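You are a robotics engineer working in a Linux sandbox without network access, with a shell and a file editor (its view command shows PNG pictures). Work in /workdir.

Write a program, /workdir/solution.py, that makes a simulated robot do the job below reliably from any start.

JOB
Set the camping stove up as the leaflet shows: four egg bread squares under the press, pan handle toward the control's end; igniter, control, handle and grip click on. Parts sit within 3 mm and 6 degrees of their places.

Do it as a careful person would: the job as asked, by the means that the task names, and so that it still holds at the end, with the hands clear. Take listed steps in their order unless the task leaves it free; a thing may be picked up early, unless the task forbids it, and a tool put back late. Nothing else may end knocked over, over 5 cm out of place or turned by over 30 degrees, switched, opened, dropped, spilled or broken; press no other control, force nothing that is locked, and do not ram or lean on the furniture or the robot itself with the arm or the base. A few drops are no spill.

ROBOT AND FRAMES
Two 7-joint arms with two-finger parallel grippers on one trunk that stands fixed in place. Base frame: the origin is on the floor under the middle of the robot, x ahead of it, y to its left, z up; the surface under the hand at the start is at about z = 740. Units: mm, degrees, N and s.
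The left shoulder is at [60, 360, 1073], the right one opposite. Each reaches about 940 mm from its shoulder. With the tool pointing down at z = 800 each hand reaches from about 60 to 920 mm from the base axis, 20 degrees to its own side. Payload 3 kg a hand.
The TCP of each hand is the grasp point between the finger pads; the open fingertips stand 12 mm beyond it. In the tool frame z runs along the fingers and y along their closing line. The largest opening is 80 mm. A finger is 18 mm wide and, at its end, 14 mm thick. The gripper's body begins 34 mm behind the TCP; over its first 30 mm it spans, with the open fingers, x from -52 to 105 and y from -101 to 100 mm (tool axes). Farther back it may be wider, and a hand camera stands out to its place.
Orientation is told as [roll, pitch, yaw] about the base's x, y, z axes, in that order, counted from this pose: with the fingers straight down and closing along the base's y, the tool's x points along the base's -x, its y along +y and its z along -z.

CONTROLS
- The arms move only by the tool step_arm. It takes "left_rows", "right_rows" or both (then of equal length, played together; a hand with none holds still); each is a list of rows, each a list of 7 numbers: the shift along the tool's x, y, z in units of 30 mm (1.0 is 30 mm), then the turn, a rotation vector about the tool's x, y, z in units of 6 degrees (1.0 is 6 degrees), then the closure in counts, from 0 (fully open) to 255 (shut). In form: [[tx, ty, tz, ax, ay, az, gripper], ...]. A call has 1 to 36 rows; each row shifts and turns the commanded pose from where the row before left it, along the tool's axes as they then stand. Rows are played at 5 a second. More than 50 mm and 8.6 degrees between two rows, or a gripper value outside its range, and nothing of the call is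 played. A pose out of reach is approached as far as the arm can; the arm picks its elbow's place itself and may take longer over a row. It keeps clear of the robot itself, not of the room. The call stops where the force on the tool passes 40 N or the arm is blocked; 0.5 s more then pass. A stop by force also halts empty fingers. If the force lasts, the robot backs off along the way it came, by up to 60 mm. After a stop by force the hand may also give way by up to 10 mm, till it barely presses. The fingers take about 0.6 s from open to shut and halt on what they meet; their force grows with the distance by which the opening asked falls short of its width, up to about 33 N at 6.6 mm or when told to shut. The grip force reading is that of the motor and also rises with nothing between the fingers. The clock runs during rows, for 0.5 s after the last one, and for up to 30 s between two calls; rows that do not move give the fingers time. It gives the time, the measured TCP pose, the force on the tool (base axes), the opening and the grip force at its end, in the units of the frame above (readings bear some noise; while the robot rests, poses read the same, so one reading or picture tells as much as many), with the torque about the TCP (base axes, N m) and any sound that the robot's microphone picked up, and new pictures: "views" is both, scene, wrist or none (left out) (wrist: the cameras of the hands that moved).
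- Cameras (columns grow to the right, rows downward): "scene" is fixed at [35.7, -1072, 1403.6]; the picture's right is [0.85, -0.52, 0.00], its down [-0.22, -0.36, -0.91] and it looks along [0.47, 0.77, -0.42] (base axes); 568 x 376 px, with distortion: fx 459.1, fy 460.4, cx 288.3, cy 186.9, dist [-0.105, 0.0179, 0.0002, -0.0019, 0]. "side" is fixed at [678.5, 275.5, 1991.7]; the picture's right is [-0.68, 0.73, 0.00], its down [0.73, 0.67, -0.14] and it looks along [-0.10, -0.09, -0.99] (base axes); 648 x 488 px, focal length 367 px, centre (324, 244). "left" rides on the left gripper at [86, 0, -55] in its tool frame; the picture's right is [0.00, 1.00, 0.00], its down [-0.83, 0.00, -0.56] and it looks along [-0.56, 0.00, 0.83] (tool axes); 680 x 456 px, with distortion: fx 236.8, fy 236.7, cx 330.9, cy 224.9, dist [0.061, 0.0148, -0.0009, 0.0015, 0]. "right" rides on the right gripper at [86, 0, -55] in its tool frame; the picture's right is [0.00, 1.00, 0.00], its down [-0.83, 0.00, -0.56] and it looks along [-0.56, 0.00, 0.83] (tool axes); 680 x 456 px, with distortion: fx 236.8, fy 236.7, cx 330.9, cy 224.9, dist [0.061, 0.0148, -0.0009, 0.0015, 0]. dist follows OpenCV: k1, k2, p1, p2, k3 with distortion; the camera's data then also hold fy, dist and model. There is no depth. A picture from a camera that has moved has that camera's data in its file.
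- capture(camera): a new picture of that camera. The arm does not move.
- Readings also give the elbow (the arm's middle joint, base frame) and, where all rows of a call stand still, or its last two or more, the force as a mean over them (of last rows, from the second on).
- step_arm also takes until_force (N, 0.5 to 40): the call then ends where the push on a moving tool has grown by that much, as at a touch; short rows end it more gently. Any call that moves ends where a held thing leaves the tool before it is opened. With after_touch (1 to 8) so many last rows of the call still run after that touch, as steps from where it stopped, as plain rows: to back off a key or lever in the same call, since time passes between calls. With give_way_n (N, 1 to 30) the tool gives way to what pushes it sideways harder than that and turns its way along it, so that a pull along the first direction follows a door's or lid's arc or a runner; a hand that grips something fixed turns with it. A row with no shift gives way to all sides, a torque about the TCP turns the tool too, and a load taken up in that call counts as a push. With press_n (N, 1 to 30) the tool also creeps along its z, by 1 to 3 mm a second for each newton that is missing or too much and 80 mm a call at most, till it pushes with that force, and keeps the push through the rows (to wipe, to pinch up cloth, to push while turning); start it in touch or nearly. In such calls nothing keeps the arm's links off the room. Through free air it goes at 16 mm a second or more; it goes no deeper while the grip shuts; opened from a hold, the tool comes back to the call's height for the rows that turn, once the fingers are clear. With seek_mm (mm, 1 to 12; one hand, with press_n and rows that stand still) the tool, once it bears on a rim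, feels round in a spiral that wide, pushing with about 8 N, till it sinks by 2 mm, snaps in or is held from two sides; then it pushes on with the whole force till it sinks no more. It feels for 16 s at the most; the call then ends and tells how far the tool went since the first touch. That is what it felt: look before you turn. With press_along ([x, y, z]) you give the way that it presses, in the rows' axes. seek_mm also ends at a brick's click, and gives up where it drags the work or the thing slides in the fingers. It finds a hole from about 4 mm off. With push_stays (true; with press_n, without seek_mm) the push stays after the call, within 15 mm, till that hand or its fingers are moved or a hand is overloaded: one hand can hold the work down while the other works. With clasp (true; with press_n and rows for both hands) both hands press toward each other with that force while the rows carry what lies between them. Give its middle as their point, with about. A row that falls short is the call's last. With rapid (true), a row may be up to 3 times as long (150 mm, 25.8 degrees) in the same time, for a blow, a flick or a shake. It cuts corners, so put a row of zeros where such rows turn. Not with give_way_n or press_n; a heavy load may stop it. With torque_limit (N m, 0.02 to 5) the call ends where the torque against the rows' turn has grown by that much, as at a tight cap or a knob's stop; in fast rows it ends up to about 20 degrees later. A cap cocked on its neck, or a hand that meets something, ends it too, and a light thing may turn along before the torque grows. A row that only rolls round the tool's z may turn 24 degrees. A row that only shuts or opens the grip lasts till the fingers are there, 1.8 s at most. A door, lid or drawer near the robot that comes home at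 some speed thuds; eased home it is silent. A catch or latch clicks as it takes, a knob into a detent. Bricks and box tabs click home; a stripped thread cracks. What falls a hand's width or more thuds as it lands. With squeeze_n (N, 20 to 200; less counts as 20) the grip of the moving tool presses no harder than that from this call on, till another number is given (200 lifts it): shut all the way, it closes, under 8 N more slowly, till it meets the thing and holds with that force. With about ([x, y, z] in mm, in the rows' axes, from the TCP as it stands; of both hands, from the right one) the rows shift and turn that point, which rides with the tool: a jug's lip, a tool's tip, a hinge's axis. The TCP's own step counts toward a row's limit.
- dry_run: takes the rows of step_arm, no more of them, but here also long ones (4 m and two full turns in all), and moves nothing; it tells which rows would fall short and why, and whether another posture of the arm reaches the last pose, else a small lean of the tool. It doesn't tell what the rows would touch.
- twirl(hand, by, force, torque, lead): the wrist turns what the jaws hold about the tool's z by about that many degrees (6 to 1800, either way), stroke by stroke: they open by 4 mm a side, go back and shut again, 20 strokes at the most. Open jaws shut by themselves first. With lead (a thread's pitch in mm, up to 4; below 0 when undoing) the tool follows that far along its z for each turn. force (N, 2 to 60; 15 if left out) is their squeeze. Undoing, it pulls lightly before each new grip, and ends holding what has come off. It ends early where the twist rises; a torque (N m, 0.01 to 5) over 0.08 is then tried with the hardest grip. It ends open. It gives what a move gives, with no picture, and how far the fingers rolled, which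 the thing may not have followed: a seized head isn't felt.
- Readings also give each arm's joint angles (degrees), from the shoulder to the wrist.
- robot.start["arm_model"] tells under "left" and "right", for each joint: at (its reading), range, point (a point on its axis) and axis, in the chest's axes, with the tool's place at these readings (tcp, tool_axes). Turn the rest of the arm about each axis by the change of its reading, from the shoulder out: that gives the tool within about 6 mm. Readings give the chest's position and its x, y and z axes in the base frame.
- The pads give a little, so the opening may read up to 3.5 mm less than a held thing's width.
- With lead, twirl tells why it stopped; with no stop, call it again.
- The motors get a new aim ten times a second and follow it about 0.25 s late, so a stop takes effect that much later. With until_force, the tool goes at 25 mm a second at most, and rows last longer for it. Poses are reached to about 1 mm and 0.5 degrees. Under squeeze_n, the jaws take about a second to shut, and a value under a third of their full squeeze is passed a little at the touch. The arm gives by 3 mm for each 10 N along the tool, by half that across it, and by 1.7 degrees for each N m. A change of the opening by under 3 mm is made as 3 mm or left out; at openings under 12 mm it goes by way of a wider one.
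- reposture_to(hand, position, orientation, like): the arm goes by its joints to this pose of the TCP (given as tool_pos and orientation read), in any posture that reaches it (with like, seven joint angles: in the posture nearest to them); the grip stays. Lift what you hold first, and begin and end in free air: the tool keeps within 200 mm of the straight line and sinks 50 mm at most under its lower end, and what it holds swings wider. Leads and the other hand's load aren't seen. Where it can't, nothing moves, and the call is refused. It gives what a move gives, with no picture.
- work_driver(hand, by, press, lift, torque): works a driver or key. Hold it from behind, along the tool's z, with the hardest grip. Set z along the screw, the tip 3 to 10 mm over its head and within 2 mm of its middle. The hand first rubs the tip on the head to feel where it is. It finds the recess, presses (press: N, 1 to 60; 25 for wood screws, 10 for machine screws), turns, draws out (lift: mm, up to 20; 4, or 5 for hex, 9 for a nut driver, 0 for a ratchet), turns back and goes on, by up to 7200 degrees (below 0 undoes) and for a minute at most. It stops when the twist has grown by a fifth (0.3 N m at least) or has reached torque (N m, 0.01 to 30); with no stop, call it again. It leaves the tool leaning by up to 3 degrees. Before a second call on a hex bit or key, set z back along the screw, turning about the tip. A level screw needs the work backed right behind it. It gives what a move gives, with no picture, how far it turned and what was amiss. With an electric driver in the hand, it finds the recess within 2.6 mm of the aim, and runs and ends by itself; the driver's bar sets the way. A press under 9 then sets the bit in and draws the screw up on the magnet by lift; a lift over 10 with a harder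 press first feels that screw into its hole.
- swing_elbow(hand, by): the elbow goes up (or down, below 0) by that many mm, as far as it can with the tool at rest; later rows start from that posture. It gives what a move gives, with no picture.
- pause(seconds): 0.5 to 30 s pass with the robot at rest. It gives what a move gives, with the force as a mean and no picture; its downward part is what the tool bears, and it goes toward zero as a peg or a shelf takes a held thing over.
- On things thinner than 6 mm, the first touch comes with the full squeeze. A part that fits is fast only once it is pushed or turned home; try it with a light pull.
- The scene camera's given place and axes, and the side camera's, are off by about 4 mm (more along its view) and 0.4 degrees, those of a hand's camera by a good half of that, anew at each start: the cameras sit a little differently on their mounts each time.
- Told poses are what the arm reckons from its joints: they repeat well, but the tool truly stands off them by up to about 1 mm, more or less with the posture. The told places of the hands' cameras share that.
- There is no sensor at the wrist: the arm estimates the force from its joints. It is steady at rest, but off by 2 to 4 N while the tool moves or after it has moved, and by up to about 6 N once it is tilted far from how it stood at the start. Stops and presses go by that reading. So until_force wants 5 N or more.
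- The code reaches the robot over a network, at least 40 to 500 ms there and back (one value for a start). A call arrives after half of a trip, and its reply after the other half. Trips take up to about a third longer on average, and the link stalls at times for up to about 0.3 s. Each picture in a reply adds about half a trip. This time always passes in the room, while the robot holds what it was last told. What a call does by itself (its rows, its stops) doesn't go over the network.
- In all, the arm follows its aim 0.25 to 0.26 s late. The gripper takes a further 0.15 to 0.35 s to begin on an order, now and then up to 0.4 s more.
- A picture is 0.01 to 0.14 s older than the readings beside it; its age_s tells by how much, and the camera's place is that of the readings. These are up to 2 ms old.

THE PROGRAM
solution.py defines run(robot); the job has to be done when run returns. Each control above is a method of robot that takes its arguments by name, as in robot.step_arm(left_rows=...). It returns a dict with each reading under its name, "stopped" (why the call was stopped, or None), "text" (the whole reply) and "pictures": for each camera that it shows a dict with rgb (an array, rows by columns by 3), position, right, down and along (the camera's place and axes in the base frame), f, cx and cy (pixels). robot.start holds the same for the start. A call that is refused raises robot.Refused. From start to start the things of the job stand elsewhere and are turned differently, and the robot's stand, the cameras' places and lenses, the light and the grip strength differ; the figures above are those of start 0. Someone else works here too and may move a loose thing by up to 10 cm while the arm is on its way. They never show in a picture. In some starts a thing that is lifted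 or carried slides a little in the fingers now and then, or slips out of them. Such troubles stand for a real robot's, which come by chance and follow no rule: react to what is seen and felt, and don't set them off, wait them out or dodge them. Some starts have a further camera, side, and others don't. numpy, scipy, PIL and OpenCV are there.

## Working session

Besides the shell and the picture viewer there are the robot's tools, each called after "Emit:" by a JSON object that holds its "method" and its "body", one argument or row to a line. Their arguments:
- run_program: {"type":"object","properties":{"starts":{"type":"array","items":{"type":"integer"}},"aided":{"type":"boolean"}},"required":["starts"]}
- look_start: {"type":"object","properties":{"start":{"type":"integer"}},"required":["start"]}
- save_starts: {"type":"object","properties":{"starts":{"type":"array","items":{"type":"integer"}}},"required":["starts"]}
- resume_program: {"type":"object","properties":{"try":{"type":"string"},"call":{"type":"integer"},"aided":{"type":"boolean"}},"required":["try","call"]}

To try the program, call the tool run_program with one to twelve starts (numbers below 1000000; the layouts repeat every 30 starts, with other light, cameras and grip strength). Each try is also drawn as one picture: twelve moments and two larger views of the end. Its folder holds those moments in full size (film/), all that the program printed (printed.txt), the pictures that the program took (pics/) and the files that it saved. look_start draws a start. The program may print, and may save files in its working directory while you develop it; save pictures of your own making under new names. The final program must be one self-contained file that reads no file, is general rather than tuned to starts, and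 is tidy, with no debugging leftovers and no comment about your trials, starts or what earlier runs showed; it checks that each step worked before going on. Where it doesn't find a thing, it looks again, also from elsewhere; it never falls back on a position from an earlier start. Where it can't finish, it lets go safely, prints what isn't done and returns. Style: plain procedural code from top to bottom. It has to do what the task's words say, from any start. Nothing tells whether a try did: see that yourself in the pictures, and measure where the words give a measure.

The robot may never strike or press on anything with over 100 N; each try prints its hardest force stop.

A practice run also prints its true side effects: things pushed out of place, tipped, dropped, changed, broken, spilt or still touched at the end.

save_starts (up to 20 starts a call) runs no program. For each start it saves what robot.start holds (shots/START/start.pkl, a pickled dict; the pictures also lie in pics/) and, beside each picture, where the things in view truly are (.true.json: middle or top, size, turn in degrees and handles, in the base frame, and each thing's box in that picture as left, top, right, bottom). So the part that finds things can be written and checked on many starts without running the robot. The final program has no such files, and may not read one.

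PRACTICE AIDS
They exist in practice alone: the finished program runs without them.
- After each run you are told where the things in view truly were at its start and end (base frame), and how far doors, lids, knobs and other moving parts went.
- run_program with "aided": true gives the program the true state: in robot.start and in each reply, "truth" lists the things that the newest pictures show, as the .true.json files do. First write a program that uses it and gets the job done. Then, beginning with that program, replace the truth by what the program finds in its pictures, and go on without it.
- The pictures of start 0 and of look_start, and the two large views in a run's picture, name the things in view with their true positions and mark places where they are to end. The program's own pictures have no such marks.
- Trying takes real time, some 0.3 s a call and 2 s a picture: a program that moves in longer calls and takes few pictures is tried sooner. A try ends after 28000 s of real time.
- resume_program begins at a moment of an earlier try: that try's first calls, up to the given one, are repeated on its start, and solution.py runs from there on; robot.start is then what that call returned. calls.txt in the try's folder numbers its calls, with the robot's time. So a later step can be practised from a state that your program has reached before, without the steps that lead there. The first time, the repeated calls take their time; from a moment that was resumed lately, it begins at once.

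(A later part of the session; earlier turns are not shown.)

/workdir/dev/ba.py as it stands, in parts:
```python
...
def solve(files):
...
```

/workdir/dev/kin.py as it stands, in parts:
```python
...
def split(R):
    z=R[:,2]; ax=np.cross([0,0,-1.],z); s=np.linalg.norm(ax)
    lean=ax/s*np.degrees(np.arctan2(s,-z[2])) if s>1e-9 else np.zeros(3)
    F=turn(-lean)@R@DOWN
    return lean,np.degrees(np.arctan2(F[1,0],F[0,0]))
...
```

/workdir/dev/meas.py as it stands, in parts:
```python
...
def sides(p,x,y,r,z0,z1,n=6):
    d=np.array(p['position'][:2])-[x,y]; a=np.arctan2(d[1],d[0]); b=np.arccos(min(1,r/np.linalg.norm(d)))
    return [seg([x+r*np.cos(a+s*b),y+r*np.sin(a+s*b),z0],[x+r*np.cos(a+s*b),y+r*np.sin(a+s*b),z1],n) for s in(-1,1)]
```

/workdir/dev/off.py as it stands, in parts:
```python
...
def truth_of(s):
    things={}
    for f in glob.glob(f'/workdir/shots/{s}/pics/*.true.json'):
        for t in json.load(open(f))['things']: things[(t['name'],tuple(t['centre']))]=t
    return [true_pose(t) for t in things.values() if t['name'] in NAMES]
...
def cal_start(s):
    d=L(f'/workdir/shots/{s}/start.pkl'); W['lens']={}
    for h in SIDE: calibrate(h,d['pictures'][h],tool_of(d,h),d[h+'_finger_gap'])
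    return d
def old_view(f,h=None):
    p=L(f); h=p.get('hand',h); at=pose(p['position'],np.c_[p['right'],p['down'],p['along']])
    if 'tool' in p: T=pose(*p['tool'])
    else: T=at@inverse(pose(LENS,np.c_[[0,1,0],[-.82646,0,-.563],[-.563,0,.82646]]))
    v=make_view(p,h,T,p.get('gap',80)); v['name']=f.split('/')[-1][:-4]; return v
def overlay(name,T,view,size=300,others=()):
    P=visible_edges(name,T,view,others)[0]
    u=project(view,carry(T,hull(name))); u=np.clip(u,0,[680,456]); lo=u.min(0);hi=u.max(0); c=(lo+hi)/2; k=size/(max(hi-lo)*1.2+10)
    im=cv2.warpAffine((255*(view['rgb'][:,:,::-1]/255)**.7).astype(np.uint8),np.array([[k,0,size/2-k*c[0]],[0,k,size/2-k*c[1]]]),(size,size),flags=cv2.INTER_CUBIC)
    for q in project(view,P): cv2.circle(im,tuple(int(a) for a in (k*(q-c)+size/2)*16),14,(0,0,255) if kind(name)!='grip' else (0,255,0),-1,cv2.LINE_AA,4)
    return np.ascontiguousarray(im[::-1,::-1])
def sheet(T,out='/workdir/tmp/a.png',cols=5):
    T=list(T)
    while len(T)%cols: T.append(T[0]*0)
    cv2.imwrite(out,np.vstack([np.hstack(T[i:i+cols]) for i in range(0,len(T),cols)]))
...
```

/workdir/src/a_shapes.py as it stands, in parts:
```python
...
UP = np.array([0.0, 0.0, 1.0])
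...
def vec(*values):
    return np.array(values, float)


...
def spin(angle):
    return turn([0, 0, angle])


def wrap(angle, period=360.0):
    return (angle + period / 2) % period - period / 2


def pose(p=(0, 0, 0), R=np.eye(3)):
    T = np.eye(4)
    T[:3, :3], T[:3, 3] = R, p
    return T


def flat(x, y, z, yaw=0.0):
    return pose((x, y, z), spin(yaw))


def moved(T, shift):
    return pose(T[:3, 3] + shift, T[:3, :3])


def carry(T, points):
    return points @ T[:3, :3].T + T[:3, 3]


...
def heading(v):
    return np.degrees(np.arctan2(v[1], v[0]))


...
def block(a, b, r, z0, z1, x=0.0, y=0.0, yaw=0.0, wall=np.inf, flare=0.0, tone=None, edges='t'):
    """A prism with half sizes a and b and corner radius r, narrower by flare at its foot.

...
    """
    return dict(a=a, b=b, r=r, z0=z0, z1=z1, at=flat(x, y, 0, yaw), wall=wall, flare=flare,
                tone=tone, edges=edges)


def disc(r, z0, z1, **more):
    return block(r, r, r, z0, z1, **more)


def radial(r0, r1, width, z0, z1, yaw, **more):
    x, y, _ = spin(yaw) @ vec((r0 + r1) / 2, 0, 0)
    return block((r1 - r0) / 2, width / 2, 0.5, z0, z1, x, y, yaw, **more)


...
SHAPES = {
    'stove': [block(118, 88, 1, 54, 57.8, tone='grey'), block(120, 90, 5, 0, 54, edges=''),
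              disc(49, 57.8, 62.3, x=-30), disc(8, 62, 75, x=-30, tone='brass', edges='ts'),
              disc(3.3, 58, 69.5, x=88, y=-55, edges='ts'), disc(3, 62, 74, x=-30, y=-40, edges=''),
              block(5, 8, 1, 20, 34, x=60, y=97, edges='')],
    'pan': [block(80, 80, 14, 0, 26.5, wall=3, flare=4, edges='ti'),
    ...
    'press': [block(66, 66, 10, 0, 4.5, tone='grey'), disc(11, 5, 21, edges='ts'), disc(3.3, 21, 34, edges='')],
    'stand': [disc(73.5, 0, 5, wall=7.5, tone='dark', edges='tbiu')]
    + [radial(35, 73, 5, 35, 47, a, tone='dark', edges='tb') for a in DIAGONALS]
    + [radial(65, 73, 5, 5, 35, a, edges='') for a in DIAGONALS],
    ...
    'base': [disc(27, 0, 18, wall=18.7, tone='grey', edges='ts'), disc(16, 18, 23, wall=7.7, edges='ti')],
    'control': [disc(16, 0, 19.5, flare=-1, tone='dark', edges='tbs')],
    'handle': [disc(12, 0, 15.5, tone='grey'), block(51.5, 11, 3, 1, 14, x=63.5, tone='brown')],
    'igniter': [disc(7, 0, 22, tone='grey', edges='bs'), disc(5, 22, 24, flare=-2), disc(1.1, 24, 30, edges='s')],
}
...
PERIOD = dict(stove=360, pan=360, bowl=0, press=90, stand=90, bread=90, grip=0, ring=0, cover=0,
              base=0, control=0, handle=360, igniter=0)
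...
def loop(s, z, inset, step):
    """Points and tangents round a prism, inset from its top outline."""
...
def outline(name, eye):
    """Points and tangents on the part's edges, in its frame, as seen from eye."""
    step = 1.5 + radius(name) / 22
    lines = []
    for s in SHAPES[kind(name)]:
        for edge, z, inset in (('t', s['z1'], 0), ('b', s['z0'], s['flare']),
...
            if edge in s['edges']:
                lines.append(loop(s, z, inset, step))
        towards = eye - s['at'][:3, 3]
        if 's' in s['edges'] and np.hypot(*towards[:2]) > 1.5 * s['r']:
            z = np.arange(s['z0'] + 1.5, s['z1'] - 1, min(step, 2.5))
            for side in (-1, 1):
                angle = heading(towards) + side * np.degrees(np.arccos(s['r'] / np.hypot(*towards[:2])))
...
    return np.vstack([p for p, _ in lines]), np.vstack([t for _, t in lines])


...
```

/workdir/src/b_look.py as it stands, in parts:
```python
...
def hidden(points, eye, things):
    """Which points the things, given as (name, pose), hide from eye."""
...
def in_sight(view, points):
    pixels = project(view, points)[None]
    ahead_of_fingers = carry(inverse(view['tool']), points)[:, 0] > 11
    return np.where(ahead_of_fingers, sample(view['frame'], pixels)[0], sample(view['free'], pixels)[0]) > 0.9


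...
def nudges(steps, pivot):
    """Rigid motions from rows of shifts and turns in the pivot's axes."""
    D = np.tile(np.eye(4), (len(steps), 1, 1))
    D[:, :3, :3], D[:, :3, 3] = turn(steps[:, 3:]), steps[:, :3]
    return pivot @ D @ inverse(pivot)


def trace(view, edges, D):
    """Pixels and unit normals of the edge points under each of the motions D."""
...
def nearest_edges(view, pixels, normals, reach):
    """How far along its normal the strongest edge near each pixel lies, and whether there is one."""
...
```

View /workdir/tmp/a.png

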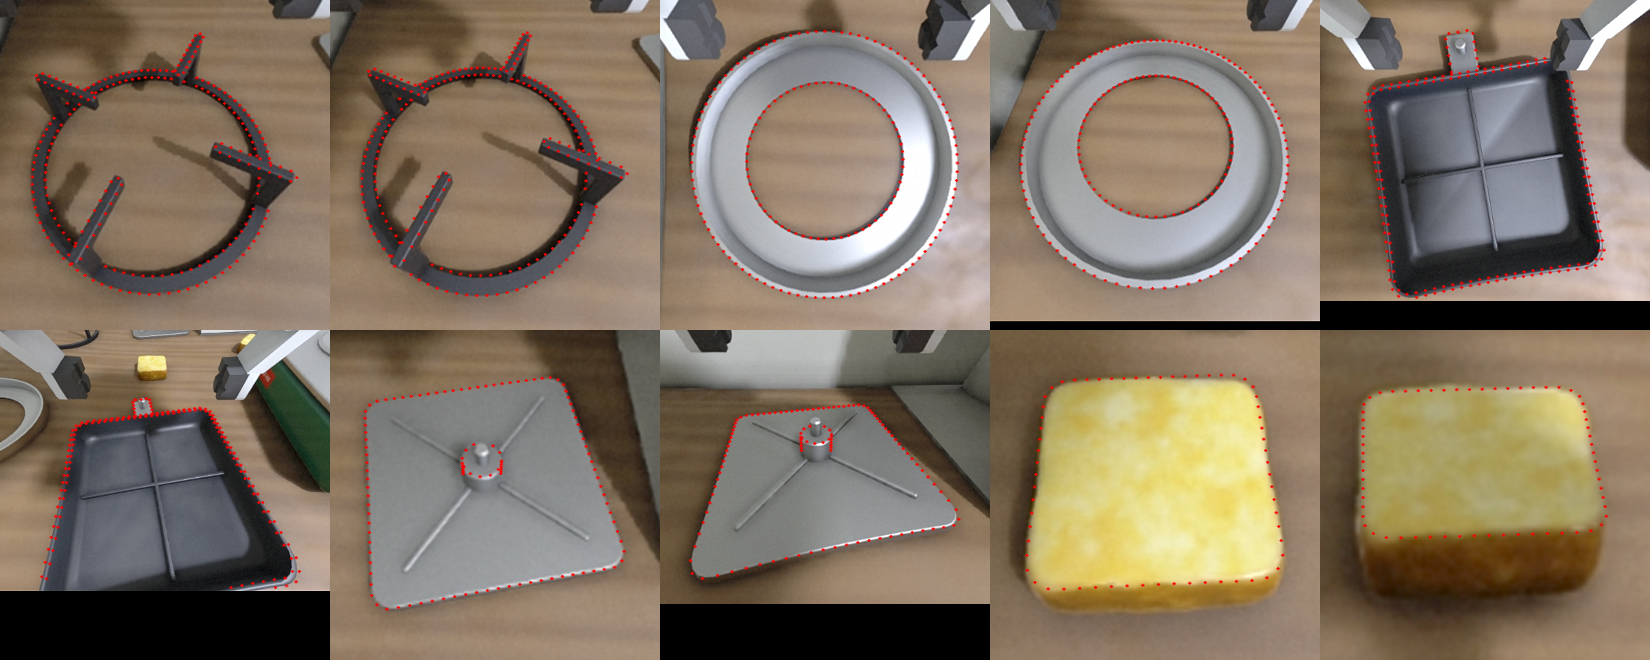

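View /workdir/tmp/b.png

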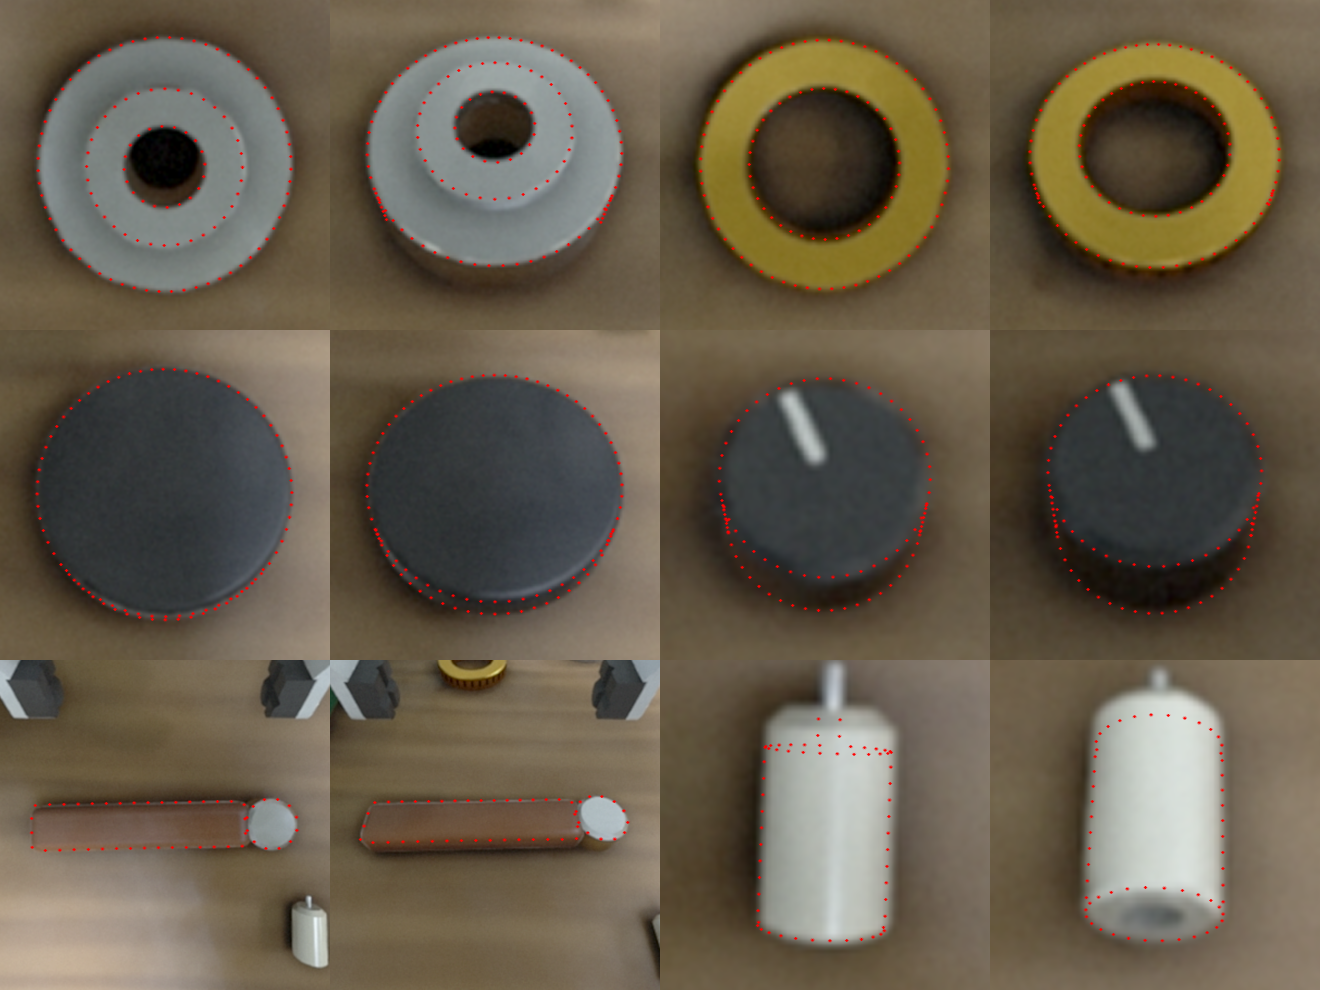

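```bash
cd /workdir; python3 - <<'E'
s=open('src/a_shapes.py').read()
s=s.replace("""(('t', s['z1'], 0), ('b', s['z0'], s['flare']), ('i', s['z1'], s['wall'])):""","""(('t', s['z1'], 0), ('b', s['z0'], s['flare']),
                               ('i', s['z1'], s['wall']), ('u', s['z0'], s['wall'])):""")
s=s.replace("edges names the outlines that show well: top, bottom, inner top and sides.","edges names the outlines that show well: top, bottom, inner top, inner underside and sides.")
s=s.replace("""                foot = s['at'][:3, 3] + spin(angle) @ vec(s['r'], 0, 0)
                lines.append((foot + z[:, None] * UP, np.tile(UP, (len(z), 1))))""","""                slant = UP + spin(angle) @ vec(s['flare'] / (s['z1'] - s['z0']), 0, 0)
                top = s['at'][:3, 3] + spin(angle) @ vec(s['r'], 0, s['z1'])
                lines.append((top + (z - s['z1'])[:, None] * slant, np.tile(slant, (len(z), 1))))""")
s=s.replace("disc(73.5, 0, 5, wall=7.5, tone='dark', edges='ti')","disc(73.5, 0, 5, wall=7.5, tone='dark', edges='tbiu')").replace("radial(35, 73, 5, 35, 47, a, tone='dark')","radial(35, 73, 5, 35, 47, a, tone='dark', edges='tb')")
s=s.replace("[disc(17, 0, 19.5, tone='dark', edges='tbs')]","[disc(16, 0, 19.5, flare=-1, tone='dark', edges='tbs')]")
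s=s.replace("[disc(7, 0, 19.5, tone='grey', edges='tbs'), disc(1.2, 19.5, 24, edges='s')]","[disc(7, 0, 22, tone='grey', edges='bs'), disc(5, 22, 24, flare=-2), disc(1.1, 24, 30, edges='s')]")
open('src/a_shapes.py','w').write(s)
E
cat >> dev/off.py <<'E'
def loopfit(name,groups):
    """groups: [(T,views,span)], prints corrected (half size, z) of each edge loop"""
    keys=[(k,e) for k,s in enumerate(SHAPES[name]) for e in s['edges'] if e!='s']; nk=len(keys); x=np.zeros(2*nk+6*len(groups))
    def geo(k,e):
        s=SHAPES[name][k]; return {'t':(s['z1'],0),'b':(s['z0'],s['flare']),'i':(s['z1'],s['wall']),'u':(s['z0'],s['wall'])}[e]
    for reach in (3,2,1.5,1.5,1.5):
        pri=np.r_[np.full(2*nk,1/2**2),np.concatenate([1/np.maximum(np.array(g[2],float),1e-3)**2 for g in groups])]; H=np.diag(pri); b=-pri*x; cnt=np.zeros(nk)
        for gi,(T,views,span) in enumerate(groups):
            o=2*nk+6*gi
            for v in views:
                for n,(k,e) in enumerate(keys):
                    P,Tn=loop(SHAPES[name][k],*geo(k,e),1.5); N=np.cross(Tn,UP); eye=v['at'][:3,3]
                    ok=in_sight(v,carry(T,P))&~hidden(carry(T,P),eye,[(name,T)])
                    if ok.sum()<3: continue
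                    P,Tn,N=P[ok],Tn[ok],N[ok]
                    def f(x): 
                        D=nudges(x[None,o:o+6],pose(T[:3,3])); u,nn=trace(v,(carry(T,P+x[2*n]*N+x[2*n+1]*UP),Tn@T[:3,:3].T),D); return u[0],nn[0]
                    u,nn=f(x); m,fo=nearest_edges(v,u,nn,reach); J=np.zeros((len(x),len(u)))
                    for j in [2*n,2*n+1,*range(o,o+6)]: J[j]=((f(x+1e-3*np.eye(len(x))[j])[0]-u)*nn).sum(1)/1e-3
                    w=fo/(1+(m/(.4*reach))**2); H+=(J*w)@J.T; b+=(J*w)@m; cnt[n]+=w.sum()/len(groups)
        x+=np.linalg.solve(H,b)
    for n,(k,e) in enumerate(keys[:8]):
        z,ins=geo(k,e); print(f'   {name} solid {k} {e}: b={SHAPES[name][k]["b"]-ins+x[2*n]:.2f} z={z+x[2*n+1]:.2f} (d {x[2*n]:+.2f} {x[2*n+1]:+.2f}) n={cnt[n]:.0f}')
E
cat > tmp/t5.py <<'E'
exec(open('/workdir/dev/off.py').read())
cal_start(0); TT=truth_of(0); out=[]
for n,h,fs in [('stand','left','stand_a stand_b stand_c press_a bowl_b'),('bowl','left','bowl_a bowl_b bowl_c pan_c'),('pan','left','pan_a pan_b pan_c'),('press','left','press_a press_b press_c stand_c'),('bread','left','bread_a tab_a tab_b pan_c'),('base','right','base_a base_b handle_b ring_b'),('ring','right','ring_a ring_b base_a handle_b'),('cover','right','cover_a cover_b base_b'),('control','right','control_a control_b cover_b'),('handle','right','handle_a handle_b igniter_b igniter_a'),('igniter','right','igniter_a igniter_b handle_a')]:
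    V=[old_view(f'runs/003_start0/{f}.pkl',h) for f in fs.split()]
    T0=[t for m,t in TT if m==n]; T0=moved(max(T0,key=lambda t:t[1,3]),vec(0,0,0.4 if h=='left' else -0.8))
    if n=='igniter':
        T,q=max([fit(n,flat(389,-196,739.2,a)@LYING,V,(4,4,0,0,0,20)) for a in range(0,360,30)],key=lambda f:f[1])
    else: T,q=fit(n,T0,V,(4,4,0,0,0,4 if PERIOD[n] else 0))
    print(n,T[:3,3]-T0[:3,3],round(wrap(heading(T[:3,0])-heading(T0[:3,0])),1),round(q,2))
    loopfit(n,[(T,V,(3,3,0,0,0,3 if PERIOD[n] else 0))])
    if n in('control','igniter','handle'): out+=[overlay(n,T,v,300) for v in V[:2]]
for n in 'base ring cover handle igniter'.split():
    v=old_view(f'runs/005_start0/show_{n}.pkl'); out.append(cv2.resize(v['rgb'][::-1,::-1,::-1][60:360,190:490],(300,300)))
v=old_view('runs/003_start0/leafB.pkl','right'); out.append(cv2.resize(v['rgb'][::-1,::-1,::-1][230:350,480:600],(300,300),interpolation=cv2.INTER_CUBIC))
sheet(out,'tmp/a.png',4)
E
python3 tmp/t5.py
```

```text
stand [-0.08 -0.78  0.  ] 0.1 0.51
   stand solid 0 t: b=73.40 z=6.24 (d -0.10 +1.24) n=775
   stand solid 0 b: b=73.23 z=1.02 (d -0.27 +1.02) n=351
   stand solid 0 i: b=66.53 z=6.41 (d +0.53 +1.41) n=810
   stand solid 0 u: b=66.53 z=0.54 (d +0.53 +0.54) n=555
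   stand solid 1 t: b=2.45 z=46.68 (d -0.05 -0.32) n=158
   stand solid 1 b: b=1.95 z=35.91 (d -0.55 +0.91) n=56
   stand solid 2 t: b=2.01 z=46.81 (d -0.49 -0.19) n=153
   stand solid 2 b: b=2.77 z=37.75 (d +0.27 +2.75) n=70
bowl [ 0.94 -0.07  0.  ] 0.0 0.74
   bowl solid 0 t: b=80.15 z=14.91 (d +0.15 -0.09) n=924
   bowl solid 1 i: b=52.44 z=2.77 (d +0.94 -0.23) n=695
pan [ 0.08 -0.03  0.  ] 0.1 0.65
   pan solid 0 t: b=79.50 z=26.52 (d -0.50 +0.02) n=513
   pan solid 0 i: b=77.31 z=27.31 (d +0.31 +0.81) n=651
   pan solid 2 t: b=10.78 z=20.71 (d -0.22 -2.79) n=110
press [ 1.1 -1.4  0. ] 0.5 0.57
   press solid 0 t: b=66.14 z=5.64 (d +0.14 +1.14) n=768
   press solid 1 t: b=11.59 z=20.76 (d +0.59 -0.24) n=86
bread [ 0.13 -1.3   0.  ] 0.2 0.62
   bread solid 0 t: b=24.10 z=17.37 (d -0.20 +0.37) n=332
base [-1.13 -0.89  0.  ] 0.0 0.59
   base solid 0 t: b=26.88 z=18.33 (d -0.12 +0.33) n=334
   base solid 1 t: b=16.48 z=23.23 (d +0.48 +0.23) n=173
   base solid 1 i: b=8.24 z=23.99 (d -0.06 +0.99) n=118
ring [-1.05 -1.2   0.  ] 0.0 0.7
   ring solid 0 t: b=27.90 z=11.16 (d -0.10 +0.16) n=336
   ring solid 0 i: b=17.43 z=12.02 (d +0.43 +1.02) n=203
cover [-0.09 -0.97  0.  ] 0.0 0.48
   cover solid 0 t: b=27.89 z=13.22 (d -0.11 +0.22) n=192
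   cover solid 0 b: b=28.03 z=3.64 (d +0.03 -1.36) n=64
control [-1.42 -1.5   0.  ] 0.0 0.35
   control solid 0 t: b=16.39 z=19.52 (d +0.39 +0.02) n=74
   control solid 0 b: b=15.81 z=-0.15 (d -1.19 -0.15) n=46
handle [-0.31 -0.91  0.  ] 0.0 0.48
   handle solid 0 t: b=12.08 z=14.89 (d +0.08 -0.61) n=110
   handle solid 1 t: b=10.97 z=13.72 (d -0.03 -0.28) n=280
igniter [-12.23  -1.03   7.  ] 0.2 0.61
   igniter solid 0 b: b=6.88 z=-0.01 (d -0.12 -0.01) n=44
   igniter solid 1 t: b=5.08 z=24.00 (d +0.08 -0.00) n=37
```

View /workdir/tmp/a.png

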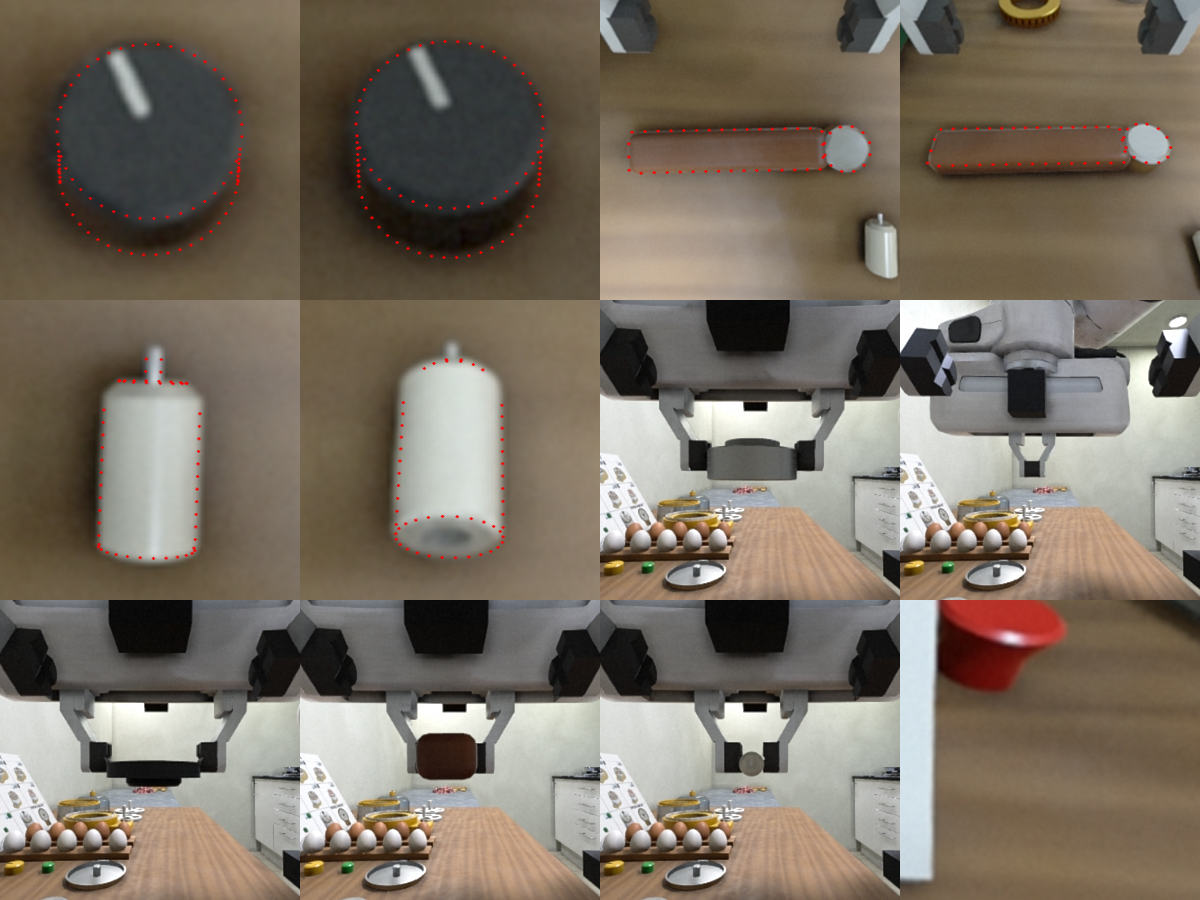

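```bash
cd /workdir && ls && ls src dev tmp runs && wc -l src/*.py dev/*.py
```

```text
dev
pics
runs
shots
show_truth.py
solution.py
src
start0
tmp
dev:
ba.py
fingermodel.py
geo.py
kin.py
lib0.py
meas.py
mont.py
off.py

runs:
002_start0
003_start0
004_start0
005_start0
006_start1
006_start10
006_start2
006_start3
006_start4
006_start5
006_start6
006_start7
006_start8
006_start9
007_start1
008_start1
009_start1
010_start1
011_start1
012_start1
013_start1
014_start31
015_start1

src:
a_shapes.py
b_look.py
c_find.py

tmp:
a.png
b.png
f_left.png
f_right.png
finger.pkl
h1.py
k1.py
leaf.py
leafA.png
leafB.png
m1.py
m2.py
m3.py
o1.py
o2.py
t1.py
t2.py
t3.py
t4.py
t5.py
x0.npy
  202 src/a_shapes.py
  207 src/b_look.py
  215 src/c_find.py
   43 dev/ba.py
   71 dev/fingermodel.py
   24 dev/geo.py
  115 dev/kin.py
   40 dev/lib0.py
   44 dev/meas.py
   12 dev/mont.py
   58 dev/off.py
 1031 total
```

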